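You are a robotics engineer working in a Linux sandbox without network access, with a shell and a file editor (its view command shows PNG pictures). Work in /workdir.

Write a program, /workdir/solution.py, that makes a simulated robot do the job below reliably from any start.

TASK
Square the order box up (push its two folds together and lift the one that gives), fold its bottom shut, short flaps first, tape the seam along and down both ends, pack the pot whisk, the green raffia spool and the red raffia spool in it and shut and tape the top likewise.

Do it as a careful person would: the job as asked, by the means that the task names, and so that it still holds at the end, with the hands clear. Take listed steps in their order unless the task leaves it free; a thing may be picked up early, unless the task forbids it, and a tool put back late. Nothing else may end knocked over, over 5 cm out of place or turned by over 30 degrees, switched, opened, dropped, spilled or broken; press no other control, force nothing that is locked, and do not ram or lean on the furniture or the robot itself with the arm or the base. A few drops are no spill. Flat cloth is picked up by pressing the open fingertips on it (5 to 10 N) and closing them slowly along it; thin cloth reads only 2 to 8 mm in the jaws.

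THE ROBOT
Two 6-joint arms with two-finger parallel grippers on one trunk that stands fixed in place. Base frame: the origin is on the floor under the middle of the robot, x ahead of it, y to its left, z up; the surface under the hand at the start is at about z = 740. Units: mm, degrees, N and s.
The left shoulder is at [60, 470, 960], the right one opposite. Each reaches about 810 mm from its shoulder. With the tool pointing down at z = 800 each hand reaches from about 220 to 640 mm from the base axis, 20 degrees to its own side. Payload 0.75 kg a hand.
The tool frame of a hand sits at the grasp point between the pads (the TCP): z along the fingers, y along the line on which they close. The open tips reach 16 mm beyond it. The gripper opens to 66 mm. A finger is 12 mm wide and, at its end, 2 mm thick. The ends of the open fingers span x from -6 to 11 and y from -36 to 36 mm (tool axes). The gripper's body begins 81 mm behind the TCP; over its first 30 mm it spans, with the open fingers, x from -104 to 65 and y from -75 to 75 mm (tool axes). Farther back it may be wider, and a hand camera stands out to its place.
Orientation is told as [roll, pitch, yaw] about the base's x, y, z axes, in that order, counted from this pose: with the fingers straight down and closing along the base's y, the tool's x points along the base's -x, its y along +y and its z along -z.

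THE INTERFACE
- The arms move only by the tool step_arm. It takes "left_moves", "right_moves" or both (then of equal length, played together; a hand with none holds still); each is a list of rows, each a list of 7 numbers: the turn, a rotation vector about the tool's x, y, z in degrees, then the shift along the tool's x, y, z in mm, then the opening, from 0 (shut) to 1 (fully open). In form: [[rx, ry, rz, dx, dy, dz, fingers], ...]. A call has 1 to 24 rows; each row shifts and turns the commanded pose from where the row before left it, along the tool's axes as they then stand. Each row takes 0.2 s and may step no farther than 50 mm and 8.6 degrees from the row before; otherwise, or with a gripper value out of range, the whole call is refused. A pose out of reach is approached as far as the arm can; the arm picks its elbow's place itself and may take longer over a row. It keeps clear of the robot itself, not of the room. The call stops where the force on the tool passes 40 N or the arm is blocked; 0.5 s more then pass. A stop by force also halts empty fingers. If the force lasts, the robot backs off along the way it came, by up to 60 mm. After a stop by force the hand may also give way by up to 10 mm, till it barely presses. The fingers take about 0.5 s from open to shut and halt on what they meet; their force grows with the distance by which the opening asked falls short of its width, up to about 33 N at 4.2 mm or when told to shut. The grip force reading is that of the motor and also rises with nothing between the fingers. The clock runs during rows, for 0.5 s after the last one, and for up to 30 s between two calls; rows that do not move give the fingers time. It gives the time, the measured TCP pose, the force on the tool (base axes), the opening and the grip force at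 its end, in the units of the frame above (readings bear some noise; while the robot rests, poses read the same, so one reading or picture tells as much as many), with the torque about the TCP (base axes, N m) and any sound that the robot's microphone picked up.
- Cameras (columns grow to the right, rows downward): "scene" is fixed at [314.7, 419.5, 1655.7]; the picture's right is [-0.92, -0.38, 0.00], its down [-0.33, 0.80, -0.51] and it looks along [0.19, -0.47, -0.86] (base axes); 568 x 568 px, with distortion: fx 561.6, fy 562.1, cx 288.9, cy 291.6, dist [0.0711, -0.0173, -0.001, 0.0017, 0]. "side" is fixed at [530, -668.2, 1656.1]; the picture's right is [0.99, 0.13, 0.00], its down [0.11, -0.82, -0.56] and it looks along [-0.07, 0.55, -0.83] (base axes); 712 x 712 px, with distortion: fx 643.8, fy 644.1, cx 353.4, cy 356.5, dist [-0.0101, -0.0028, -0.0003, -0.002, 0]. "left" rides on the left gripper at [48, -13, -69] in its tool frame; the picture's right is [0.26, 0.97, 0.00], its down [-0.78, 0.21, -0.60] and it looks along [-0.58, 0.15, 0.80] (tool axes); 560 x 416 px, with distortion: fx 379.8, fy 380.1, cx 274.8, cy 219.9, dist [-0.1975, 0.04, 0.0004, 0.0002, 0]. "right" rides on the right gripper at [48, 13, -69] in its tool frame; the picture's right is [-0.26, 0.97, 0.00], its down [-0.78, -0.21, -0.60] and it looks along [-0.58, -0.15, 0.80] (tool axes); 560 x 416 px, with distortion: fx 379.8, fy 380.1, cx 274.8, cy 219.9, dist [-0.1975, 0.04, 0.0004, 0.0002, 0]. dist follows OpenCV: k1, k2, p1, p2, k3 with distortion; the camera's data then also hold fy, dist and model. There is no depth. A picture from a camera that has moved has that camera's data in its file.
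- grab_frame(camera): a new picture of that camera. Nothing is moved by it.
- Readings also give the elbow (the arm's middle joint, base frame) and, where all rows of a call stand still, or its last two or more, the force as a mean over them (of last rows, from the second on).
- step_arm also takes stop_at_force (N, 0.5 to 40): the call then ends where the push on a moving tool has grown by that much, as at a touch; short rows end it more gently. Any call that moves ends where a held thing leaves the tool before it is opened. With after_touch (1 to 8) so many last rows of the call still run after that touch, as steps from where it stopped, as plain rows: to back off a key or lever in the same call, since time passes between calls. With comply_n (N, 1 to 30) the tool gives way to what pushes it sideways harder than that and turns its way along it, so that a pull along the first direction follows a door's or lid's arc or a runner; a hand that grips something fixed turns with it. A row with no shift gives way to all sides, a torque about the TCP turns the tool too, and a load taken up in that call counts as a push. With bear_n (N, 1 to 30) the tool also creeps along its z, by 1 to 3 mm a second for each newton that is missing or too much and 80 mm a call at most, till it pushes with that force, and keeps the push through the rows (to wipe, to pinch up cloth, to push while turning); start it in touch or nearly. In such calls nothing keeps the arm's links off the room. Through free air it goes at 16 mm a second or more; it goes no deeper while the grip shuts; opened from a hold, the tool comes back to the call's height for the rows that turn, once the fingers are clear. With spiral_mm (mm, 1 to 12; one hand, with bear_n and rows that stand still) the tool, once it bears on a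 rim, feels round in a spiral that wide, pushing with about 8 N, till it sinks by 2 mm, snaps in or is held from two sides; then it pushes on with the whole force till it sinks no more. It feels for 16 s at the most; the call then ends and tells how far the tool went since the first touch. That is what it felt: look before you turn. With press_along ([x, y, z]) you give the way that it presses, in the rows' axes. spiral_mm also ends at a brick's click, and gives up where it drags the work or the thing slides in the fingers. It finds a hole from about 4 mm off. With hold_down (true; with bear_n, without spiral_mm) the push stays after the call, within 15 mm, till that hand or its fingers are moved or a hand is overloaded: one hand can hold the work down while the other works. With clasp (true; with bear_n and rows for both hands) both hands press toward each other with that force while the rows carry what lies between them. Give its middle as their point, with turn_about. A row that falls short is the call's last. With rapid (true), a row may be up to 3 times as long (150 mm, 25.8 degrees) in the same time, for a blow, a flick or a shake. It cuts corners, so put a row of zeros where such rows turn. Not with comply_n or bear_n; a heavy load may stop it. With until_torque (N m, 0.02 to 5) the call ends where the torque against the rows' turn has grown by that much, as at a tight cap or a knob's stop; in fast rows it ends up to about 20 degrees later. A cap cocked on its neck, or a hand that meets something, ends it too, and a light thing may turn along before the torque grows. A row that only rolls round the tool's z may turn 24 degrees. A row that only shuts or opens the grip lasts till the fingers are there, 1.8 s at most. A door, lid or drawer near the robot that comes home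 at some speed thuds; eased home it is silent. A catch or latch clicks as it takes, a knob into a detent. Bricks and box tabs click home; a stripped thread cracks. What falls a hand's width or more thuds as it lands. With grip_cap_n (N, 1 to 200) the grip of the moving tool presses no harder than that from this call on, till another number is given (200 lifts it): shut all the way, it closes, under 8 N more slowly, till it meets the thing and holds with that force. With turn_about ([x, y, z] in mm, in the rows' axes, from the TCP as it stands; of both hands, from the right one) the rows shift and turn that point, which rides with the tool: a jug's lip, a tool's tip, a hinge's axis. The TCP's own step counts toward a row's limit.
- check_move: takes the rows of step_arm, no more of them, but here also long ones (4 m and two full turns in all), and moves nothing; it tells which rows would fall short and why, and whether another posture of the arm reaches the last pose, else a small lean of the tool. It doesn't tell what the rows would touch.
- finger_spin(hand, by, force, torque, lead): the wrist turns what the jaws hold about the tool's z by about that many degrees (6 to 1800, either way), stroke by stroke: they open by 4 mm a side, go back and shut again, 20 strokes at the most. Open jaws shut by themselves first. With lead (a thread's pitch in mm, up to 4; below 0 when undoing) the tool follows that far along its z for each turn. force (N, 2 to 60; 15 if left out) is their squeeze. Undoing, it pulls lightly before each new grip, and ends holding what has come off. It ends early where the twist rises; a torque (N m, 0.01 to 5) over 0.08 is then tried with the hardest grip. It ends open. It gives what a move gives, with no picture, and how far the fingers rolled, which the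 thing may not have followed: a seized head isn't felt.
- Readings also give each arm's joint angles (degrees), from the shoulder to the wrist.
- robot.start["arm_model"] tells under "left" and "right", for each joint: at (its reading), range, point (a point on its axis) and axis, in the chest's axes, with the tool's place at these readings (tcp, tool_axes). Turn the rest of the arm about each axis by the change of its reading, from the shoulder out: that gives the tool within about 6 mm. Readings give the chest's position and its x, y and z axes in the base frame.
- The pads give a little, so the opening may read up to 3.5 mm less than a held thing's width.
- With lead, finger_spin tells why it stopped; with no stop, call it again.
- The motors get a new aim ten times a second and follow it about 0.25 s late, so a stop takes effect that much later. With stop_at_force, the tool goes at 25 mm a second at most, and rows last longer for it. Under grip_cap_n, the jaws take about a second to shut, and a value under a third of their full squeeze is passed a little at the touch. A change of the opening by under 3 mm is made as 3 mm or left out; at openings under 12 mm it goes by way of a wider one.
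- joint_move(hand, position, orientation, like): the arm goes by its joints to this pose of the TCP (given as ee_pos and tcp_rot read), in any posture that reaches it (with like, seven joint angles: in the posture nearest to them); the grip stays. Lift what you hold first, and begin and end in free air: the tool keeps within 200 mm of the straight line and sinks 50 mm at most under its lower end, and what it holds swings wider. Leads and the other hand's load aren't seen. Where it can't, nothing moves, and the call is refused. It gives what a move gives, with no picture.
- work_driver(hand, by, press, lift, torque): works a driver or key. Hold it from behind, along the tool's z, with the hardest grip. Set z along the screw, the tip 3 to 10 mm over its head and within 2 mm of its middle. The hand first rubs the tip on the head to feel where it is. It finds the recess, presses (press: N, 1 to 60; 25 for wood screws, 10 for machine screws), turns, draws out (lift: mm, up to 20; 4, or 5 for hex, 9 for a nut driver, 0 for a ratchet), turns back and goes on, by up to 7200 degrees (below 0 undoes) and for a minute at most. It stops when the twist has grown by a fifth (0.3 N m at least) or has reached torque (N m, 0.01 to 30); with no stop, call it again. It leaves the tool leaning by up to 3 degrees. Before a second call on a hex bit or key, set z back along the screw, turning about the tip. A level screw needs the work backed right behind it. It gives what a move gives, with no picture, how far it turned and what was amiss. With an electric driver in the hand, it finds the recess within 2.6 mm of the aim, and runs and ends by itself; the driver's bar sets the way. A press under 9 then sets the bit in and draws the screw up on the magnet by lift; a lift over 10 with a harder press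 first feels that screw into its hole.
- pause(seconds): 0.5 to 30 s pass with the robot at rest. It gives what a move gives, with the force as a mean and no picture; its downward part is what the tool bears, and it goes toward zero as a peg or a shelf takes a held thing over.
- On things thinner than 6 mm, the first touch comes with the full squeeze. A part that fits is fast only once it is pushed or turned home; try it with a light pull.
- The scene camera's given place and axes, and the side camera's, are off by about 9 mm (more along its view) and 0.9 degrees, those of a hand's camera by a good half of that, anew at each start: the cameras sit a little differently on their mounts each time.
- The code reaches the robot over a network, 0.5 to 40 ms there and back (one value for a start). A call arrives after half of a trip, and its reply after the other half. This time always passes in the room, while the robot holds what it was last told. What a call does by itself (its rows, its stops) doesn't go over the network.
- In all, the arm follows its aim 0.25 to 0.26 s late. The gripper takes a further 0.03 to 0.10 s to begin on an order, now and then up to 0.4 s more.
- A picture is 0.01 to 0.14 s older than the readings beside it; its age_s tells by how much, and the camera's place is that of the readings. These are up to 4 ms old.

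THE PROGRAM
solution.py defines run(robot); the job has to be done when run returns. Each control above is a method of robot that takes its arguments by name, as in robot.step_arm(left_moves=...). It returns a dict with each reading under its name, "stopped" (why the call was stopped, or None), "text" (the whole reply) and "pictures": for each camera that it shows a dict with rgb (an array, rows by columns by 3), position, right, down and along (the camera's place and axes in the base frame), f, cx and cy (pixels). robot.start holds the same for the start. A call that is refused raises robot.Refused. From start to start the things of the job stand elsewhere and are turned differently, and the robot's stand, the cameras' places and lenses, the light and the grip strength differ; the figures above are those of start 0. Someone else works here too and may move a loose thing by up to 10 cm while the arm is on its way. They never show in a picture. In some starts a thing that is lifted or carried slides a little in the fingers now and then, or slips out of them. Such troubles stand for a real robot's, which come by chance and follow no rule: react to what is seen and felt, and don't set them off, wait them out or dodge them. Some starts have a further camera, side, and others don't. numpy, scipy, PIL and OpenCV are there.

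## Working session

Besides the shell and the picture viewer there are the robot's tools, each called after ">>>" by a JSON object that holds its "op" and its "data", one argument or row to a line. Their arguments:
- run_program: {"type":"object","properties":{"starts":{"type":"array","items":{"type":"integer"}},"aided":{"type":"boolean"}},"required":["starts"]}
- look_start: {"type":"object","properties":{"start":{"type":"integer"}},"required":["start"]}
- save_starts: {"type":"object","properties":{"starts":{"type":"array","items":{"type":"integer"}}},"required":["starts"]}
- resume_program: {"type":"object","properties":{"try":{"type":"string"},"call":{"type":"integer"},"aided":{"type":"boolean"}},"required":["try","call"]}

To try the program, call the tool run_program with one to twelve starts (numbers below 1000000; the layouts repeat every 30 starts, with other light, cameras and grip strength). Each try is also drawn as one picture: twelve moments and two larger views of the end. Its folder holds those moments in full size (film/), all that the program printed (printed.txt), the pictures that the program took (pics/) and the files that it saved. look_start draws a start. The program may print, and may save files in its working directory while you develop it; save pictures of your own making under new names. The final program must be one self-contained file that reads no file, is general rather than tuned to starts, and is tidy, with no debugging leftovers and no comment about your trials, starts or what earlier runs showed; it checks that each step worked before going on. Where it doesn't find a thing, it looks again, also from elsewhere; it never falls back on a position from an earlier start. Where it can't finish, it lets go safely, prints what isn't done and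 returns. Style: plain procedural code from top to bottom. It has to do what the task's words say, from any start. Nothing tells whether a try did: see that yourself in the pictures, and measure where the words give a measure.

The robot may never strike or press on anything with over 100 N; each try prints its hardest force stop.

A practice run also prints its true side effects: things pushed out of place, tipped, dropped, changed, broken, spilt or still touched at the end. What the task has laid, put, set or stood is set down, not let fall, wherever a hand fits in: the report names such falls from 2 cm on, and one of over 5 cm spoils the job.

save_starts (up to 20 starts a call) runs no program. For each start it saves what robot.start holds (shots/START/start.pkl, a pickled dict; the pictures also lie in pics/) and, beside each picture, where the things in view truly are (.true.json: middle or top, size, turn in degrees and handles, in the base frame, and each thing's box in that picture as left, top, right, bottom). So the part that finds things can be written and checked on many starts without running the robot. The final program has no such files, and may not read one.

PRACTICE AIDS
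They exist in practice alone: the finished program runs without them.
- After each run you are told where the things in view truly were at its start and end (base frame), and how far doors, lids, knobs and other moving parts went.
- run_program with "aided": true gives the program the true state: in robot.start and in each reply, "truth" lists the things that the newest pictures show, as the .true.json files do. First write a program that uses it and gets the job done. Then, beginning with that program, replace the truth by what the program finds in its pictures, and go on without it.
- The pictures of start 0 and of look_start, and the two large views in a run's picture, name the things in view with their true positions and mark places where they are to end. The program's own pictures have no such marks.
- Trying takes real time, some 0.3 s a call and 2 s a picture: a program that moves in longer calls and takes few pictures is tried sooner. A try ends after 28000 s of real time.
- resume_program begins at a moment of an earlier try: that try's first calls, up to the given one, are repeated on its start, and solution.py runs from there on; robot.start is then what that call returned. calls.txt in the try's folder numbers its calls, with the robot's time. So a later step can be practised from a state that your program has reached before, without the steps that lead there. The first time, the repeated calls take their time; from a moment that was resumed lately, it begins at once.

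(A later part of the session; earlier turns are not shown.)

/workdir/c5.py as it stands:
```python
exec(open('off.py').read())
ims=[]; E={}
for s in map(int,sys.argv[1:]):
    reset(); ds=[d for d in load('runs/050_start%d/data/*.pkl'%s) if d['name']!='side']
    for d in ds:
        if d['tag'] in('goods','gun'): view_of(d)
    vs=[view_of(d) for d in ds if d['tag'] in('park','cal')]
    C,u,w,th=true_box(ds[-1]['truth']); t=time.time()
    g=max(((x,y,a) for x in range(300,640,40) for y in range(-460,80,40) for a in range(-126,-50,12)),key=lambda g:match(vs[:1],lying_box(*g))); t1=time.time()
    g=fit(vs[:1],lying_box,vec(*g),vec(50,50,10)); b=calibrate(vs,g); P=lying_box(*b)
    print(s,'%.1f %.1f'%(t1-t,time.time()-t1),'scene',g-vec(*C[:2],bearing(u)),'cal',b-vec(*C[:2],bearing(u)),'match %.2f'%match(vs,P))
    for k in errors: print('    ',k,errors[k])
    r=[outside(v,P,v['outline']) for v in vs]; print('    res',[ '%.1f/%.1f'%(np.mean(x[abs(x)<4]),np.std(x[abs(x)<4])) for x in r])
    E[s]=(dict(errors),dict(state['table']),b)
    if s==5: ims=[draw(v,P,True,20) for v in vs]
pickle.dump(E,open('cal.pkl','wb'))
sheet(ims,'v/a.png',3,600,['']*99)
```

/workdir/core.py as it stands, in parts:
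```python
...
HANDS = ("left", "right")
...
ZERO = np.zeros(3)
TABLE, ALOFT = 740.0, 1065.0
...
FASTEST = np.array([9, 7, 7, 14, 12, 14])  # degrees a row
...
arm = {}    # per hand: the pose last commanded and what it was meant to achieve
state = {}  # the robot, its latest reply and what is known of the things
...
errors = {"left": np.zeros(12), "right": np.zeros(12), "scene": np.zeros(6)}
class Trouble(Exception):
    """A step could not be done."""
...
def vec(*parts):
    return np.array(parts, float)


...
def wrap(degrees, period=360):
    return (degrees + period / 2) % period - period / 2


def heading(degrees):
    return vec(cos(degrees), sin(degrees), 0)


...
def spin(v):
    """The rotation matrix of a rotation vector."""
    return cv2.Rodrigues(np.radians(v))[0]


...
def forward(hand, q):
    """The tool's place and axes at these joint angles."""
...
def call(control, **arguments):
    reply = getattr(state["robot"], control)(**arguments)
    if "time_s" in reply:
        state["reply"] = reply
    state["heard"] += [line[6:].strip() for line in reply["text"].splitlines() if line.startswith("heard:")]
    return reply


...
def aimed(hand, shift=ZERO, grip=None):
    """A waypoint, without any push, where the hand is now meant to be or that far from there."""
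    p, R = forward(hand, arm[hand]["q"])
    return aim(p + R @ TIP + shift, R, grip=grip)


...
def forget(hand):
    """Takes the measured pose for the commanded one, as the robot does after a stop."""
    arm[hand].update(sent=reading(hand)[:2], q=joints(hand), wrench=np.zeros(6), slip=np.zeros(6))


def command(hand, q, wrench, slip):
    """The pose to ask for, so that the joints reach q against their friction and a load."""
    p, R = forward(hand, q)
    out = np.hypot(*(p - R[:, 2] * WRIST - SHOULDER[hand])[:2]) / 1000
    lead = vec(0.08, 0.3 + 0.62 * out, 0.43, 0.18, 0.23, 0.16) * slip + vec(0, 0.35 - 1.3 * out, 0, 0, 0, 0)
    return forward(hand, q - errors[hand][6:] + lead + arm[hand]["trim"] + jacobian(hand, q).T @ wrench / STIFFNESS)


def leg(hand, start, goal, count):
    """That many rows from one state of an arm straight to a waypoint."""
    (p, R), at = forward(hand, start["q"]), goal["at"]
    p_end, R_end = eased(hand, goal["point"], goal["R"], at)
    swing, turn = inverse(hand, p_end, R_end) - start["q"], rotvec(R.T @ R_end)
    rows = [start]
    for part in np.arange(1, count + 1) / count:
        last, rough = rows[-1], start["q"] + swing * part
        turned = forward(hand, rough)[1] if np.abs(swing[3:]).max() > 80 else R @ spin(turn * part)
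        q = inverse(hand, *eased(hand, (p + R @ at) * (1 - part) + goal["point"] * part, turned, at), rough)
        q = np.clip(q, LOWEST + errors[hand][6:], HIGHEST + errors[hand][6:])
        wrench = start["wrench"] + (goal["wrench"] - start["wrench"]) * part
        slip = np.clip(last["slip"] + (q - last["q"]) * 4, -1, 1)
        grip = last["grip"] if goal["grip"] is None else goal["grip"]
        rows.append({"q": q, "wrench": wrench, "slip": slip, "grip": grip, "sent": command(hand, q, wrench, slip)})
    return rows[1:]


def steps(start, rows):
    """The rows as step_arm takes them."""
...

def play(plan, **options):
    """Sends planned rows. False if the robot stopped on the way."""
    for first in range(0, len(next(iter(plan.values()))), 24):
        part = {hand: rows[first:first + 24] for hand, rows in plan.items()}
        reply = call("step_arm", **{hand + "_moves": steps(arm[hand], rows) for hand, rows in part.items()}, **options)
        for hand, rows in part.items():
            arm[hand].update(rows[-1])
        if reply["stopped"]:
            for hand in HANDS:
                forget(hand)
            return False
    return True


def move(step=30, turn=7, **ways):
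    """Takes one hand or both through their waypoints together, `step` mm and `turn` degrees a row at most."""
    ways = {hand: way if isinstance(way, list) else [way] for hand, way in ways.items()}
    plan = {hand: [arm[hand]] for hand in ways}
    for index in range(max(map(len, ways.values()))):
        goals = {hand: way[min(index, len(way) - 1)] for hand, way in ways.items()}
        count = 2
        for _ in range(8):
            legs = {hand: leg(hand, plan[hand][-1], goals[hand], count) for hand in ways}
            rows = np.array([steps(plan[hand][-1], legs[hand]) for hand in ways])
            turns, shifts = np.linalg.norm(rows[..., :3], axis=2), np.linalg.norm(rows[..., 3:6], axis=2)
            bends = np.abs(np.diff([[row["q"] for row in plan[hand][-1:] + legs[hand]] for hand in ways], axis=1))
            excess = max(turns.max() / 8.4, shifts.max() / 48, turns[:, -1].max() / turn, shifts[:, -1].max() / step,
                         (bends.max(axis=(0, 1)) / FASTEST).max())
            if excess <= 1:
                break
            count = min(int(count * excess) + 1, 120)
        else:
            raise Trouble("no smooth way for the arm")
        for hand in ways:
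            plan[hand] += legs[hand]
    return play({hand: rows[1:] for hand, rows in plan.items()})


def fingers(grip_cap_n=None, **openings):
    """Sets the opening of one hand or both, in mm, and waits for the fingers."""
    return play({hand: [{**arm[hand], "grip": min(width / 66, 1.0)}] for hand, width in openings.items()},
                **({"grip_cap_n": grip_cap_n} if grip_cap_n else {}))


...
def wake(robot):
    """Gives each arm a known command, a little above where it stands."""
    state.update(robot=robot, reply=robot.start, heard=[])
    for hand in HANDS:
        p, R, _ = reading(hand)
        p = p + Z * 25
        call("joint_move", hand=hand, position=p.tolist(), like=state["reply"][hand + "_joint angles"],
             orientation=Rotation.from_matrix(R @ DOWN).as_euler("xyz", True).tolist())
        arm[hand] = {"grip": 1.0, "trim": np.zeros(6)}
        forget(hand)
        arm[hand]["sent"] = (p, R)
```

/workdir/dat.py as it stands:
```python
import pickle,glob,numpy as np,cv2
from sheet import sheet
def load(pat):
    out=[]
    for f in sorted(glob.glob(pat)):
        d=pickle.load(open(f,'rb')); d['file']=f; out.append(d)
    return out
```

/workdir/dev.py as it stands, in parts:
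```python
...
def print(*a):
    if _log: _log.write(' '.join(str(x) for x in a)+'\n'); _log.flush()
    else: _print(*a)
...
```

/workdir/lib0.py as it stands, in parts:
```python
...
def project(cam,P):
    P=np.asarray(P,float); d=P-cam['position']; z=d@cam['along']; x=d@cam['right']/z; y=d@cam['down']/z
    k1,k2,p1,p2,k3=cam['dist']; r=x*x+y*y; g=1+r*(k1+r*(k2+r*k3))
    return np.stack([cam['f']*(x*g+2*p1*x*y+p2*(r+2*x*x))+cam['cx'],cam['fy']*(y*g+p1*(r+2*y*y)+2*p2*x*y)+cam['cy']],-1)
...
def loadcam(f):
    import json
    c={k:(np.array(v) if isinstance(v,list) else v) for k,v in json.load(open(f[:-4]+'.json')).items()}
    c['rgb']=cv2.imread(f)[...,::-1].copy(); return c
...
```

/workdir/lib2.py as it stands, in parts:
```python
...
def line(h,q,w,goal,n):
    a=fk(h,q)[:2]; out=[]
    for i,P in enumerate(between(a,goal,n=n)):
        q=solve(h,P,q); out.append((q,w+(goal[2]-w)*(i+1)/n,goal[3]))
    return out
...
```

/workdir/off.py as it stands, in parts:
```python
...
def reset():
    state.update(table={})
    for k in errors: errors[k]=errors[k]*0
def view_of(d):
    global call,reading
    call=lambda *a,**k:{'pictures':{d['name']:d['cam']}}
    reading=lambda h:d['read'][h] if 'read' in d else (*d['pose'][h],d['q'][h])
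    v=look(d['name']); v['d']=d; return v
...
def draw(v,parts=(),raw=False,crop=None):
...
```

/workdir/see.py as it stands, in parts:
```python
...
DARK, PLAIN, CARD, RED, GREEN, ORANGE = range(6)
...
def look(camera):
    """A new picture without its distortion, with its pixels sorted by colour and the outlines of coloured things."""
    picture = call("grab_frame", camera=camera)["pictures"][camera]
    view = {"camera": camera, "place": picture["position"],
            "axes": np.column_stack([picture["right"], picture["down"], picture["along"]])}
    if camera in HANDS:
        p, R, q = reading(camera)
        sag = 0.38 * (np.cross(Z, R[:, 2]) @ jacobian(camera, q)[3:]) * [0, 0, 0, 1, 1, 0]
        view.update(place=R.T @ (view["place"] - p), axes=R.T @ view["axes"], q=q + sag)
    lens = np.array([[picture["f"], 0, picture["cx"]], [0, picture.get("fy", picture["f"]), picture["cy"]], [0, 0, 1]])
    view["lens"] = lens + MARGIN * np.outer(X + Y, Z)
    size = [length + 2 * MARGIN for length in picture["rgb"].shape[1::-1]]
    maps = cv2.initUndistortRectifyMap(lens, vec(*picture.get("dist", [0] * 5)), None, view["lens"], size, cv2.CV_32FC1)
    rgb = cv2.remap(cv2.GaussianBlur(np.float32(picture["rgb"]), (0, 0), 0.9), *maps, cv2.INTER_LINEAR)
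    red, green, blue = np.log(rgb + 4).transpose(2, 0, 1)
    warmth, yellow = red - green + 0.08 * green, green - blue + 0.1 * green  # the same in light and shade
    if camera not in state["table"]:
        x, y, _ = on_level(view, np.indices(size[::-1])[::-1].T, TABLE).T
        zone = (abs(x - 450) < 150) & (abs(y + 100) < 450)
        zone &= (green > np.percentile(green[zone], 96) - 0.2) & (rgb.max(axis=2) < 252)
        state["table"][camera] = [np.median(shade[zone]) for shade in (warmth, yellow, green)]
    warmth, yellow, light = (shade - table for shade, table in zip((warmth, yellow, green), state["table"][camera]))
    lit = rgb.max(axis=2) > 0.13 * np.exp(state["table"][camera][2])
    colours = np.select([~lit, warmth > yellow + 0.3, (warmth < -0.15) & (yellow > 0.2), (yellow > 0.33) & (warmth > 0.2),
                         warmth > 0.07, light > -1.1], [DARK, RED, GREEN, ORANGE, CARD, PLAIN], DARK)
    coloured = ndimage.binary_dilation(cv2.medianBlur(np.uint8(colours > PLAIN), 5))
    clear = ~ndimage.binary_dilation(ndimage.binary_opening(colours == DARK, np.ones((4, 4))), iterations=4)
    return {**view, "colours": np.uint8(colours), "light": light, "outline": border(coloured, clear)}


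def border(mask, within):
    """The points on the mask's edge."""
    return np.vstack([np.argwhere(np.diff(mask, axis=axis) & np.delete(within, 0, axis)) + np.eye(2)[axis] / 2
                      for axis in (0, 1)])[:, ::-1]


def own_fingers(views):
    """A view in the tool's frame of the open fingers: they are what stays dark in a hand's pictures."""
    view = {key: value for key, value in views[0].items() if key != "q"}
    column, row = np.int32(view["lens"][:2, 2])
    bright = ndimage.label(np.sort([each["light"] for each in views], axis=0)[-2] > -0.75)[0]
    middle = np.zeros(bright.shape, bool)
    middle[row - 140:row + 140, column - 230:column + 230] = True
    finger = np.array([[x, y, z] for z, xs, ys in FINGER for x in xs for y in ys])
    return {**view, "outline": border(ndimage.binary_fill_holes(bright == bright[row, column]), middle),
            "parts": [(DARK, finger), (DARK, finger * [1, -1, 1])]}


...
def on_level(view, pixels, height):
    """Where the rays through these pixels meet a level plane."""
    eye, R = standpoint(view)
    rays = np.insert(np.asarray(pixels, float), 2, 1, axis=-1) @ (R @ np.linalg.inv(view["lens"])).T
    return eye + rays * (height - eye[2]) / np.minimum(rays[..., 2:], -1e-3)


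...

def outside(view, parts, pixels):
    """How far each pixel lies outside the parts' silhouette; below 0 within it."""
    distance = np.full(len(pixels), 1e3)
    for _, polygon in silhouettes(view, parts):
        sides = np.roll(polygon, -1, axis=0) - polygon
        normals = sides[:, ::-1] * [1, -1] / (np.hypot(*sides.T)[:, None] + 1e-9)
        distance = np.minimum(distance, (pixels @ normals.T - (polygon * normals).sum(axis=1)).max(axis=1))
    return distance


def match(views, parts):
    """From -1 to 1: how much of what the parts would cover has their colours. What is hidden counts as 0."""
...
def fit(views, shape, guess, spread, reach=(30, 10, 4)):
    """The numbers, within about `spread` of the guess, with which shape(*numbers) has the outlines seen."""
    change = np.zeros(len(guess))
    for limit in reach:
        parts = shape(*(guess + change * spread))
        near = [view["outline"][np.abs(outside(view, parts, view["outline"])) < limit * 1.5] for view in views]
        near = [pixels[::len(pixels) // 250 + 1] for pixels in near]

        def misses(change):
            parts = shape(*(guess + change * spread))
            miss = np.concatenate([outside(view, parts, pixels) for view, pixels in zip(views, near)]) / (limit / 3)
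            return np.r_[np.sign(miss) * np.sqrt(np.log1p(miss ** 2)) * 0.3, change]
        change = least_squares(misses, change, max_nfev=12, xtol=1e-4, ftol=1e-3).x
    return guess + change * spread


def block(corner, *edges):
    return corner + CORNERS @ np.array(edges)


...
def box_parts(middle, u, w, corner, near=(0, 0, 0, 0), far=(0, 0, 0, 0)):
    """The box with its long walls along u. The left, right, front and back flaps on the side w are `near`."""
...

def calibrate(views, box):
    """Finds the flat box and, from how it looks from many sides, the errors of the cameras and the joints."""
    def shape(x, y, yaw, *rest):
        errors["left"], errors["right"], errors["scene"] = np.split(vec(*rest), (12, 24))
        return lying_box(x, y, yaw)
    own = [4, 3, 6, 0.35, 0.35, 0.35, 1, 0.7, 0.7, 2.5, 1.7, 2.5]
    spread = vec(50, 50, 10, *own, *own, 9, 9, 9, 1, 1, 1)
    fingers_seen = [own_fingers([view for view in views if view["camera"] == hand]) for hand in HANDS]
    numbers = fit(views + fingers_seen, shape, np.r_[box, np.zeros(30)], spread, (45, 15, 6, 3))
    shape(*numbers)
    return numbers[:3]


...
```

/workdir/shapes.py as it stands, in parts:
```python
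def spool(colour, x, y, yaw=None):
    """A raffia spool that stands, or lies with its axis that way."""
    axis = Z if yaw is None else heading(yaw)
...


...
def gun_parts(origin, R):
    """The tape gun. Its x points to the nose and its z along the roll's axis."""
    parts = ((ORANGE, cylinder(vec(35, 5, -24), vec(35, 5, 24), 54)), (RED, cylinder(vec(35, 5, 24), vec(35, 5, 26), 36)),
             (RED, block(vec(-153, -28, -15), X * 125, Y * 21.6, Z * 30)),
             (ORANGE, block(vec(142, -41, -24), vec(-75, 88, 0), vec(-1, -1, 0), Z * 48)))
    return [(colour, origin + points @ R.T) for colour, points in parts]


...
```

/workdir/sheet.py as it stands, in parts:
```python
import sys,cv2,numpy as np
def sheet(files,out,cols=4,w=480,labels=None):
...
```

View /workdir/v/a.png

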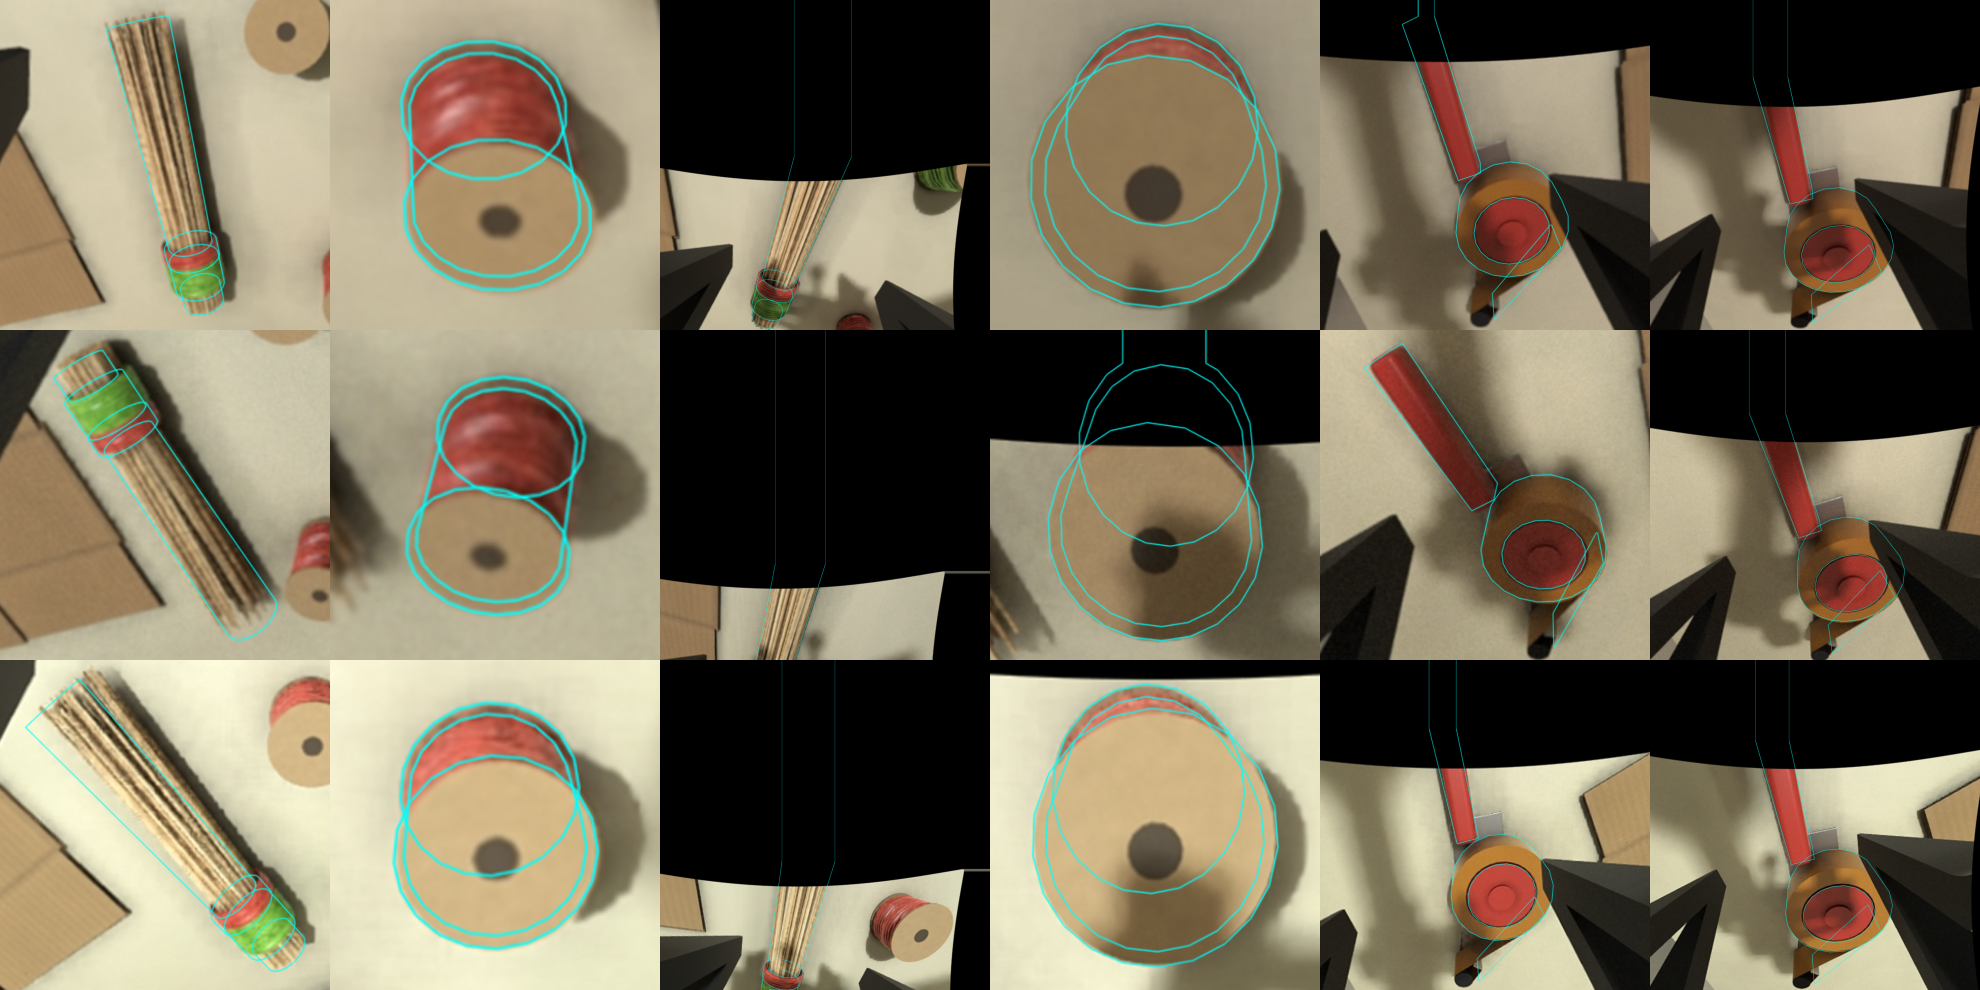

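```bash
cd /workdir
grep -n "def warp" -A12 lib0.py; grep -n "def loadcam" -A6 lib0.py; cat > c11.py <<'E'
from truths import *
from sheet import sheet
import cv2
ims=[]
for s in range(30):
    xs,ys=np.meshgrid(np.arange(900,100,-5.),np.arange(800,-900,-5.),indexing='ij'); P=np.dstack([xs,ys,xs*0+740]).reshape(-1,3); out=[]
    for n in('scene','side'):
        c=loadcam(glob.glob('shots/%d/pics/*_%s.png'%(s,n))[0][:-4]) if 1 else 0
        uv=project(c,P).reshape(*xs.shape,2).astype(np.float32); im=cv2.remap(c['rgb'][...,::-1].copy(),uv[...,0],uv[...,1],1).astype(float); out.append(im*200/np.percentile(im[60:120,100:260],90))
    im=np.uint8(np.clip(np.maximum(*out)*.5+np.minimum(*out)*.5+.5*np.maximum(*out)*(np.minimum(*out).max(2,keepdims=True)<5),0,255))
    for y in range(-800,801,200): cv2.line(im,((800-y)//5,0),((800-y)//5,160),(0,255,255) if y==0 else (255,128,0),1)
    for x in range(200,801,200): cv2.line(im,(0,(900-x)//5),(340,(900-x)//5),(255,128,0),1)
    ims.append(im)
sheet(ims,'v/a.png',5,390,[str(s) for s in range(30)])
E
python3 c11.py 2>&1 | tail -3
```

```text
51:def warp(cam,o,u,v,nu,nv):
52-    a,b=np.meshgrid(np.arange(nu),np.arange(nv)); m=project(cam,o+a[...,None]*u+b[...,None]*v).astype(np.float32)
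53-    return cv2.remap(cam['rgb'],m[...,0],m[...,1],cv2.INTER_CUBIC)
54-def jac(h,q):
55-    p,R,_,_=fk(h,q); J=[]
56-    for i in(0,1,3,4,5,6):
57-        d=np.array(q,float); d[i]+=0.01; p2,R2,_,_=fk(h,d); J.append(np.r_[(p2-p)/1000,np.radians(rotvec(R2@R.T))]/np.radians(0.01))
58-    return np.array(J).T
47:def loadcam(f):
48-    import json
49-    c={k:(np.array(v) if isinstance(v,list) else v) for k,v in json.load(open(f[:-4]+'.json')).items()}
50-    c['rgb']=cv2.imread(f)[...,::-1].copy(); return c
51-def warp(cam,o,u,v,nu,nv):
52-    a,b=np.meshgrid(np.arange(nu),np.arange(nv)); m=project(cam,o+a[...,None]*u+b[...,None]*v).astype(np.float32)
53-    return cv2.remap(cam['rgb'],m[...,0],m[...,1],cv2.INTER_CUBIC)
    c={k:(np.array(v) if isinstance(v,list) else v) for k,v in json.load(open(f[:-4]+'.json')).items()}
                                                                         ~~~~^^^^^^^^^^^^^^^^
FileNotFoundError: [Errno 2] No such file or directory: 'shots/0/pics/000_s.json'
```

```bash
cd /workdir && sed -i "s/\[0\]\[:-4\]) if 1 else 0/[0])/" c11.py && python3 c11.py 2>&1 | tail -3
```

```text
(no output)
```

View /workdir/v/a.png

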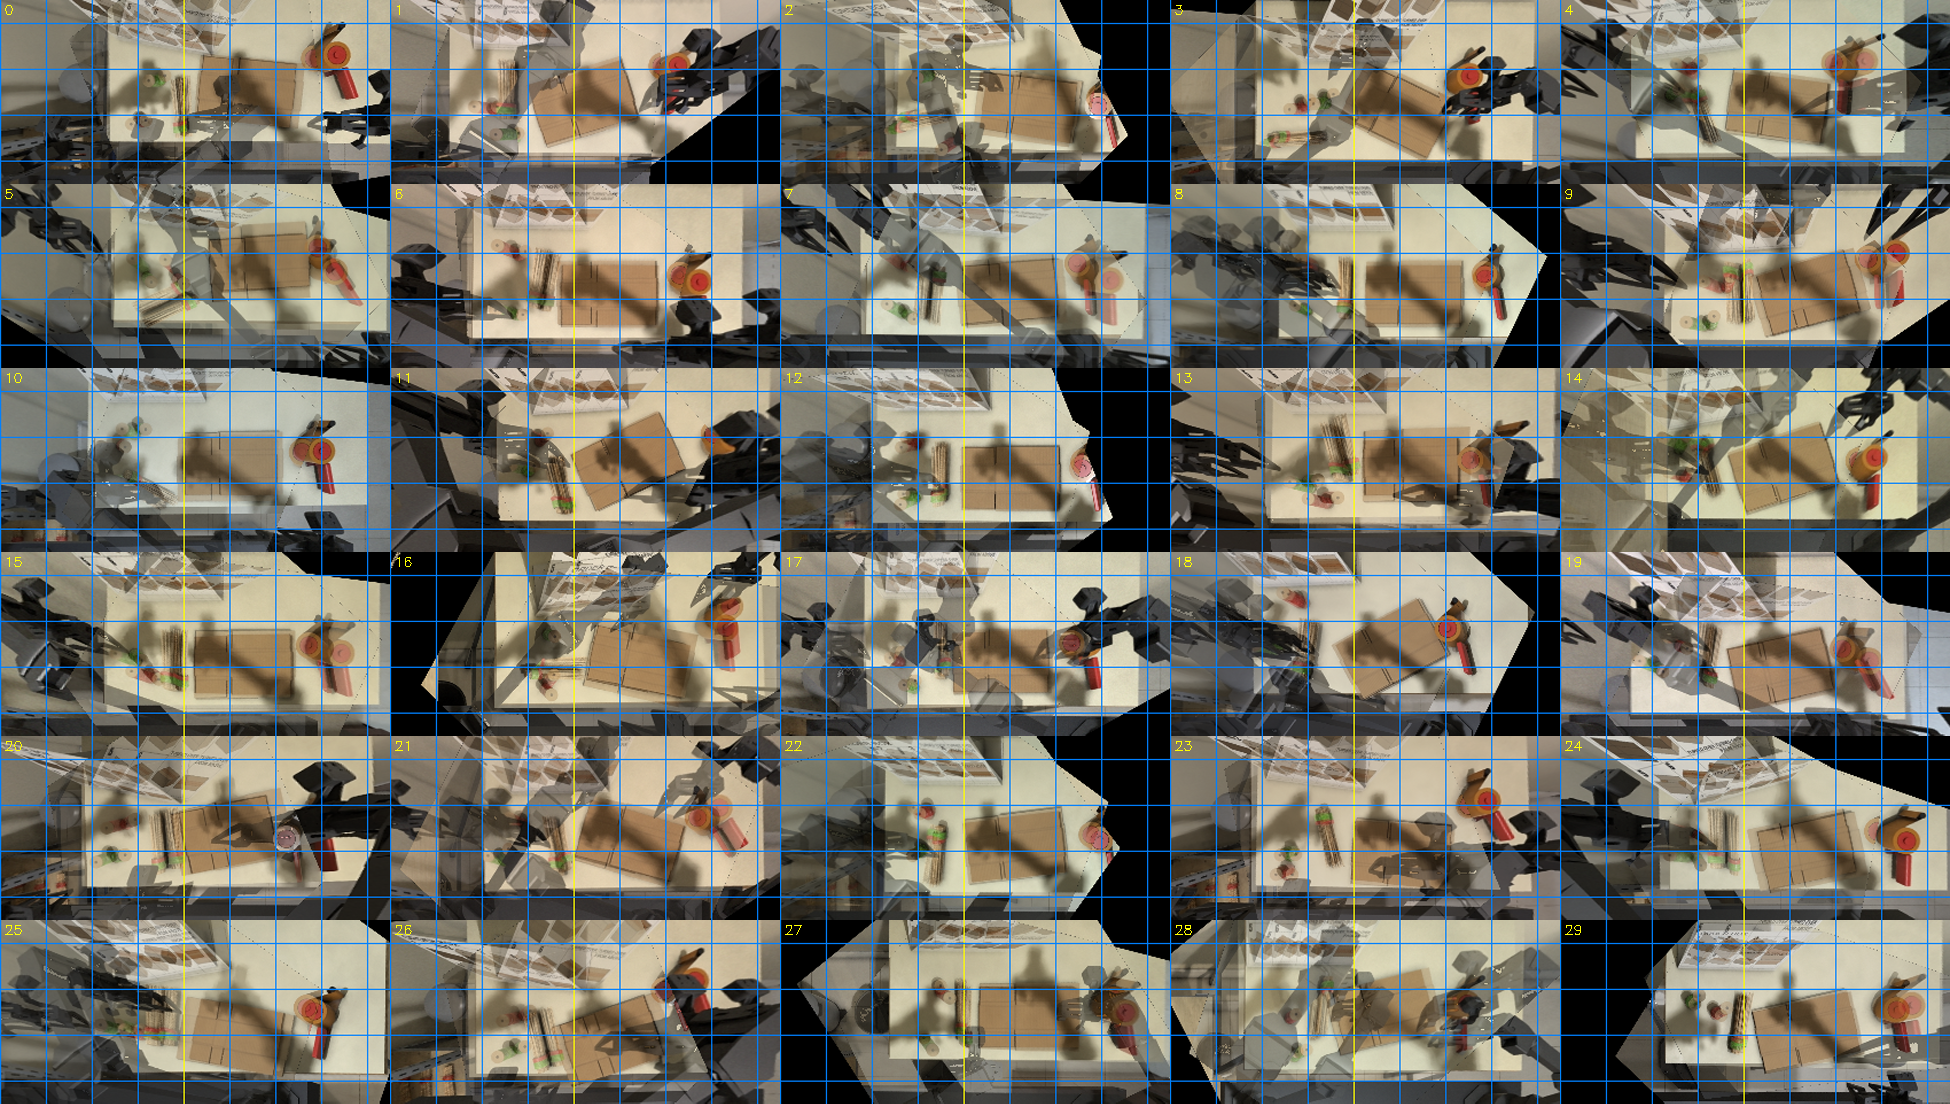

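```bash
cd /workdir && cat runs/*/log.txt 2>/dev/null | grep -E "^   #[0-9]+ " | sed -E 's/^   #[0-9]+ //; s/[0-9]+(\.[0-9]+)?/N/g' | sort | uniq -c | sort -rn | head -24; head -c 900 runs/048_start7/calls.txt; ls runs/048_start7; ls -la --time-style=full-iso runs/050_start7/data | sed -n '4p;$p'; cat mk L
```

```text
     10 stopped in row N (left hand): the force on the tool passed its limit at N N (the readings are from after the stop); the commanded pose is now the mea
      8 left hand out of reach, approached as far as the arm can: row N (row N: joint N at its end (N is at the shoulder); short by N mm and N degrees)
      8 heard: rip
      5 stopped in row N (right hand): the force on the tool passed its limit at N N (the readings are from after the stop); the commanded pose is now the me
      5 right hand out of reach, approached as far as the arm can: row N (row N: joint N at its end (N is at the shoulder); short by N mm and N degrees)
      3 stopped in row N (right hand): the arm was blocked (hand on something outside); the commanded pose is now the measured one
      3 heard: snap
      1 stopped in row N (right hand): the held thing left the tool; the commanded pose is now the measured one
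      1 stopped in row N (right hand): the force on the tool passed its limit at N N (the readings are from after the stop); the commanded pose is now the m
      1 stopped in row N (right hand): the force on the tool passed its limit at N N (the readings are from after the stop) (hand on the robot's body); the c
      1 stopped in row N (left hand): the held thing left the tool; the commanded pose is now the measured one
      1 left hand out of reach, approached as far as the arm can: row N (row N: the arm would meet the robot's body; short by N mm and N degrees)
      1 heard: thud, thud
1 0.9 s joint_move
2 1.7 s joint_move
3 4.8 s step_arm
4 6.4 s step_arm
5 7.1 s step_arm
6 8.0 s step_arm
7 8.8 s step_arm
8 10.3 s step_arm
9 11.4 s step_arm
10 12.2 s step_arm
11 14.3 s step_arm
12 17.1 s step_arm
13 18.1 s pause
14 20.5 s step_arm
15 20.5 s grab_frame
16 24.4 s step_arm
17 24.4 s grab_frame
18 26.6 s step_arm
19 26.6 s grab_frame
20 30.6 s step_arm
21 37.1 s pause
22 37.1 s grab_frame
23 41.1 s step_arm
24 41.1 s grab_frame
25 45.0 s step_arm
26 46.6 s step_arm
27 47.3 s step_arm
28 47.3 s grab_frame
29 47.4 s grab_frame
30 49.5 s step_arm
31 49.5 s grab_frame
32 50.7 s step_arm
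33 50.7 s grab_frame
34 52.4 s step_arm
35 52.4 s grab_frame
36 53.9 s step_arm
37 54.0 s grab_frame
38 55.5 s step_arm
39 55.5 s grab_frame
40 57.2 s step_arm
41 57.3 s grab_frame
42 58.6 s step_arm
43 58.6 s grab_frame
44 59.8 s step_arm
45 59.8 s grab_frame
46 60.7 s step_arm
47 60.7 s grabcalls.txt
data
film
film.png
log.txt
pics
printed.txt
solution.py
state
-rw-r--r-- 1 agent agent  972477 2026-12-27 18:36:30.603778572 +0000 004_scene.pkl
-rw-r--r-- 1 agent agent  703706 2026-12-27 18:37:37.990853780 +0000 039_right.pkl
#!/bin/bash
cd /workdir; cat core.py "$@" > solution.py; python3 -m py_compile solution.py
#!/bin/bash
d=$(ls -d /workdir/runs/*/ | tail -1); echo $d; cut -c1-${1:-170} $d/log.txt
```

```bash
cd /workdir && for s in 7 3 5 10 18 23 27 14; do stat -c '%y' runs/050_start$s/data/004_scene.pkl | cut -c12-19; done | tr '\n' ' '; python3 - <<'E'
s=open('core.py').read()
a=s.index('def play('); b=s.index('def fingers(')
s=s[:a]+'''def play(plan, **options):
    """Sends planned rows. Returns the row in which the robot stopped, if it did."""
    for first in range(0, len(next(iter(plan.values()))), 24):
        part = {hand: rows[first:first + 24] for hand, rows in plan.items()}
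        reply = call("step_arm", **{hand + "_moves": steps(arm[hand], rows) for hand, rows in part.items()}, **options)
        stop = re.search(r"stopped in row (\\d+)", reply["text"])
        done = min(max(int(stop[1]), 1), 24) if stop else 24
        for hand, rows in part.items():
            arm[hand].update(rows[:done][-1])
        if reply["stopped"]:
            for hand in HANDS:
                forget(hand)
            return {hand: rows[:done][-1] for hand, rows in part.items()}
    return None


def route(ways, step, turn):
    """The rows that take the hands through their waypoints together."""
    plan = {hand: [arm[hand]] for hand in ways}
    for index in range(max(map(len, ways.values()))):
        count = 2
        for _ in range(8):
            legs = {hand: leg(hand, plan[hand][-1], way[min(index, len(way) - 1):], count) for hand, way in ways.items()}
            rows = np.array([steps(plan[hand][-1], legs[hand]) for hand in ways])
            turns, shifts = np.linalg.norm(rows[..., :3], axis=2), np.linalg.norm(rows[..., 3:6], axis=2)
            bends = np.abs(np.diff([[row["q"] for row in plan[hand][-1:] + legs[hand]] for hand in ways], axis=1))
            excess = max(turns.max() / 8.4, shifts.max() / 48, turns[:, -1].max() / turn, shifts[:, -1].max() / step,
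                         (bends.max(axis=(0, 1)) / FASTEST).max())
            if excess <= 1:
                break
            count = min(int(count * excess) + 1, 120)
        else:
            raise Trouble("no smooth way for the arm")
        for hand in ways:
            plan[hand] += legs[hand]
    return {hand: rows[1:] for hand, rows in plan.items()}


def move(step=30, turn=7, **ways):
    """Takes one hand or both through their waypoints, `step` mm and `turn` degrees a row at most.

    A stop relaxes both arms, so both then go on to their waypoints, more slowly."""
    ways = {hand: way if isinstance(way, list) else [way] for hand, way in ways.items()}
    for pace in (1, 0.5, 0.3):
        stopped = play(route(ways, step * pace, turn * pace))
        if not stopped:
            return
        ways = {hand: stopped.get(hand, arm[hand])["ahead"] for hand in HANDS}
    raise Trouble("an arm is blocked")


'''+s[b:]
s=s.replace('''def leg(hand, start, goal, count):
    """That many rows from one state of an arm straight to a waypoint."""
    (p, R), at = forward(hand, start["q"]), goal["at"]
''','''def leg(hand, start, ahead, count):
    """That many rows from one state of an arm straight to the first of the waypoints ahead."""
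    goal = ahead[0]
    (p, R), at = forward(hand, start["q"]), goal["at"]
''')
s=s.replace('''        rows.append({"q": q, "wrench": wrench, "slip": slip, "grip": grip, "sent": command(hand, q, wrench, slip)})''','''        rows.append({"q": q, "wrench": wrench, "slip": slip, "grip": grip, "ahead": ahead,
                     "sent": command(hand, q, wrench, slip)})''')
s=s.replace('''    return play({hand: [{**arm[hand], "grip": min(width / 66, 1.0)}] for hand, width in openings.items()},
                **({"grip_cap_n": grip_cap_n} if grip_cap_n else {}))''','''    play({hand: [{**arm[hand], "grip": min(width / 66, 1.0)}] for hand, width in openings.items()},
         **({"grip_cap_n": grip_cap_n} if grip_cap_n else {}))''')
s=s.replace('''        arm[hand]["sent"] = (p, R)''','''        arm[hand].update(sent=(p, R), ahead=[aimed(hand)])''')
s=s.replace("import cv2\n","import re\n\nimport cv2\n").replace("heard=[])","heard=[], table={})")
open('core.py','w').write(s)

s=open('see.py').read()
s=s.replace('''    return {**view, "colours": np.uint8(colours), "light": light, "outline": border(coloured, clear)}''','''    return {**view, "colours": np.uint8(colours), "light": light, "outline": border(coloured, clear)}''')
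s=s.replace('''def border(mask, within):
    """The points on the mask's edge."""
    return np.vstack([np.argwhere(np.diff(mask, axis=axis) & np.delete(within, 0, axis)) + np.eye(2)[axis] / 2
                      for axis in (0, 1)])[:, ::-1]
''','''def border(mask, clear):
    """Column and row of the points on the mask's edge, and whether each is clear of dark things that may hide more."""
    edges = [np.diff(mask, axis=axis) for axis in (0, 1)]
    return np.vstack([np.column_stack([np.argwhere(edge)[:, ::-1] + np.eye(2)[1 - axis] / 2, np.delete(clear, 0, axis)[edge]])
                      for axis, edge in enumerate(edges)])
''')
s=s.replace('''    return {**view, "outline": border(ndimage.binary_fill_holes(bright == bright[row, column]), middle),
            "parts": [(DARK, finger), (DARK, finger * [1, -1, 1])]}''','''    outline = border(ndimage.binary_fill_holes(bright == bright[row, column]), middle)
    return {**view, "outline": outline[outline[:, 2] > 0], "parts": [(DARK, finger), (DARK, finger * [1, -1, 1])]}''')
s=s.replace('''def outside(view, parts, pixels):
    """How far each pixel lies outside the parts' silhouette; below 0 within it."""
    distance = np.full(len(pixels), 1e3)''','''def outside(view, parts, outline):
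    """How far each point of an outline lies outside the parts' silhouette; below 0 within it."""
    pixels, distance = outline[:, :2], np.full(len(outline), 1e3)''')
s=s.replace('''            miss = np.concatenate([outside(view, parts, pixels) for view, pixels in zip(views, near)]) / (limit / 3)
''','''            miss = np.concatenate([outside(view, parts, points) for view, points in zip(views, near)]) / (limit / 3)
            miss = np.where(np.vstack(near)[:, 2], miss, np.maximum(miss, 0))
''').replace("near = [pixels[::len(pixels) // 250 + 1] for pixels in near]","near = [points[::len(points) // 300 + 1] for points in near]")
s=s.replace('''def block(corner''','''def best(views, shape, guesses, spread):
    """The match and the numbers of the best fit from the likeliest guesses."""
    likeliest = sorted(guesses, key=lambda guess: -match(views, shape(*guess)))[:3]
    fits = [fit(views, shape, vec(*guess), vec(*spread[:len(guess)])) for guess in likeliest]
    return max([(match(views, shape(*numbers)), numbers) for numbers in fits], key=lambda pair: pair[0], default=(0, None))


def block(corner''')
sh=open('shapes.py').read().replace("block(vec(142, -41, -24), vec(-75, 88, 0), vec(-1, -1, 0), Z * 48)","block(vec(146, -56, -24), vec(-69, 95, 0), vec(-1, -1, 0), Z * 48)").replace('vec(35, 5, 24), vec(35, 5, 26), 36','vec(35, 5, 24), vec(35, 5, 26), 36')
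s=s.replace('''def calibrate(''','''def standing_box(x, y, yaw, corner, *flaps):
    """The box on its open top flaps, or on its shut bottom once it is turned over."""
    middle, lower = (vec(x, y, TABLE + 64.5), [90] * 4) if state["turned"] else (vec(x, y, TABLE + 136), [0] * 4)
    return box_parts(middle, heading(yaw), Z, corner, flaps, lower)


'''+sh+'''

# Each loose thing's shape, a colour that gives it away, and where that colour lies on it.
THINGS = {"pot whisk": (whisk, GREEN, X * 90),
          "green raffia spool": (lambda *place: spool(GREEN, *place), GREEN, ZERO),
          "red raffia spool": (lambda *place: spool(RED, *place), RED, ZERO),
          "tape gun": (lying_gun, RED, X * 35)}


def recognise(views, name):
    """The match and the place of a thing on the table."""
    shape, colour, mark = THINGS[name]
    guesses = []
    for view in views:
        _, _, sizes, middles = cv2.connectedComponentsWithStats(np.uint8(view["colours"] == colour))
        for patch in on_level(view, middles[1:][sizes[1:, 4] > 25], TABLE + 35):
            if 150 < patch[0] < 750 and abs(patch[1]) < 850:
                guesses += [(*(patch - spin(Z * yaw) @ mark)[:2], yaw) for yaw in range(0, 360, 12 if mark.any() else 90)]
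                guesses += [] if mark.any() else [patch[:2] + (dx, dy) for dx in (-15, 0, 15) for dy in (-15, 0, 15)]
    return best(views, shape, guesses, (25, 25, 30))


def calibrate(''')
open('see.py','w').write(s)
E
sed -i 's/o=np.int32(v\[.outline.\]);/o=np.int32(v["outline"][v["outline"][:,2]>0]);/' off.py
python3 c5.py 7 3 5 10 18 23 27 14 | grep "cal" | cut -c1-130
cat > c10.py <<'E'
exec(open('off.py').read())
E=pickle.load(open('cal.pkl','rb')); ims=[]
for s in E:
    reset(); errors.update(E[s][0]); state['table']=E[s][1]; ds=load('runs/050_start%d/data/*.pkl'%s); T=ds[-1]['truth']; out=[]
    V=lambda tag:[view_of(d) for d in ds if d['tag']==tag and d['name']!='side']
    for n in THINGS:
        for vs in (V('park'),V('park')+V('gun' if 'gun' in n else 'goods')[:1],V('gun')[1:] if 'gun' in n else V(n)):
            t=time.time(); sc,b=recognise(vs,n); tr=T.get('red tape gun' if 'gun' in n else n)
            if b is None or tr is None: out.append('%s %.2f'%(n[:3],sc)); continue
            out.append('%s %.2f %3.0f %3.0f %s'%(n[:3],sc,*(b[:2]-tr['centre'][:2]),'%3.0f'%wrap(b[2]-tr['yaw']-90*('whisk' in n),180) if len(b)>2 else '   '))
            if len(vs)==2 and n in('pot whisk','tape gun') and s in(7,14,27,5,3,10): ims.append(draw(vs[-1],THINGS[n][0](*b),True,25))
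    print('%2d'%s,' | '.join(out[:6])); print('  ',' | '.join(out[6:]),'%.1f'%(time.time()-t))
sheet(ims[:12],'v/a.png',6,330,['']*99)
E
python3 c10.py
```

```text
18:36:30 18:36:55 18:36:53 18:36:54 18:36:54 18:36:29 7 0.5 3.8 scene [ -0.2 -16.9  -0.8] cal [-4.7 -5.4 -0.6] match 0.93
3 0.6 3.7 scene [ -6.2 -13.6   0.6] cal [-0.9 -4.9 -0. ] match 0.92
5 0.5 7.3 scene [27.2  4.2 -0.8] cal [ 1.3 -1.  -0.7] match 0.92
10 0.6 3.5 scene [-16.7  19.    0.2] cal [ 1.9 -0.  -0.2] match 0.91
18 0.6 4.3 scene [ 5.7 16.1 -0.4] cal [ 2.9 -5.3 -0.8] match 0.92
23 0.5 3.4 scene [-8.9  1.3  0.4] cal [-7.3 -3.  -0.4] match 0.93
27 0.5 3.6 scene [ -1.  -14.6   0.1] cal [-3.1 -2.7 -0.5] match 0.93
14 0.6 3.9 scene [11.1 -2.2 -0.3] cal [-6.4 -3.2 -0.3] match 0.92
 7 pot 0.56  -1  -2  -1 | pot 0.64  -2  -4  -1 | pot 0.81  -8  -5  -0 | gre 0.53   3  -4     | gre 0.61  -2  -5     | gre 0.76  -3  -5    
   red 0.39 -164 -829 -15 | red 0.39 -164 -829 -15 | red 0.86  -2  -5     | tap 0.63  -9   3  -3 | tap 0.63  -7  -1   1 | tap 0.63  -7  -2   2 0.2
 3 pot 0.43   4   3  -1 | pot 0.59   1  -4  -1 | pot 0.43 179 -182   0 | gre 0.68   1  -4     | gre 0.70   0  -5     | gre 0.71   0  -5    
   red 0.71   3  -8     | red 0.77   1  -5     | red 0.81   1  -5     | tap -0.17 -348 1026   4 | tap 0.39  -6  -8  -1 | tap 0.63  -4  -2   2 0.2
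 5 pot 0.51   0   7  -0 | pot 0.55   5  -2   0 | pot 0.75   1   3  -0 | gre 0.52   4   9     | gre 0.65   3   0     | gre 0.73   2   0    
   red 0.33  88 -640 -19 | red 0.70   1   1     | red 0.00 | tap 0.59  -3  -2   1 | tap 0.71  -3   3   1 | tap 0.70   2   2   2 0.2
10 pot 0.49   1  -7  -1 | pot 0.50   1  -1   1 | pot 0.00 | gre 0.49   1  -3     | gre 0.63   1  -1     | gre 0.75   1   1    
   red 0.22 -14 -774  26 | red 0.22 -14 -774  26 | red 0.80   1   1     | tap 0.48  45 -16  82 | tap 0.53  -1   2   0 | tap 0.59   3   3   2 0.2
18 pot 0.00 | pot 0.63   8  -5  -2 | pot 0.08  45 208  69 | gre 0.00 | gre 0.01 -63 -150  49 | gre 0.71   9  -4    
   red 0.35 -169 -663 -73 | red 0.35 -169 -663 -73 | red 0.00 | tap 0.48  31 -20  67 | tap 0.54  -2  -1  -0 | tap 0.57  -0  -1   3 0.2
23 pot 0.36  -5   3  -0 | pot 0.59  -7  -1  -0 | pot 0.72  -6  -6  -1 | gre 0.62  -5  -3     | gre 0.63  -4  -4     | gre 0.75  -4  -4    
   red 0.77  -5  -2     | red 0.77  -4  -4     | red 0.89  -4  -4     | tap 0.53  -5   2   3 | tap 0.70 -10   3   1 | tap 0.62  -8   3   2 0.2
27 pot 0.64   6   1   0 | pot 0.67  -1  -0  -0 | pot 0.00 | gre 0.61   6  -3     | gre 0.59   0  -2     | gre 0.75  -1  -1    
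   red 0.71   3  -4     | red 0.77  -1  -4     | red 0.78  -2  -2     | tap 0.66  -8  -3   2 | tap 0.60  -6   1   1 | tap 0.64  -3   2   1 0.2
14 pot 0.50  -8 -10  -0 | pot 0.53  -6  -2  -2 | pot 0.71  -9  -4  -1 | gre 0.59  -6  -9     | gre 0.66  -3  -4     | gre 0.67  -1  -2    
   red 0.15  76 -746  68 | red 0.15  76 -746  68 | red 0.80  -1  -2     | tap 0.25  41 -26 -77 | tap 0.58  -9  -0   3 | tap 0.62 -10  -1   1 0.2stat: cannot statx 'runs/050_start5/data/004_scene.pkl': No such file or directory
stat: cannot statx 'runs/050_start27/data/004_scene.pkl': No such file or directory
```

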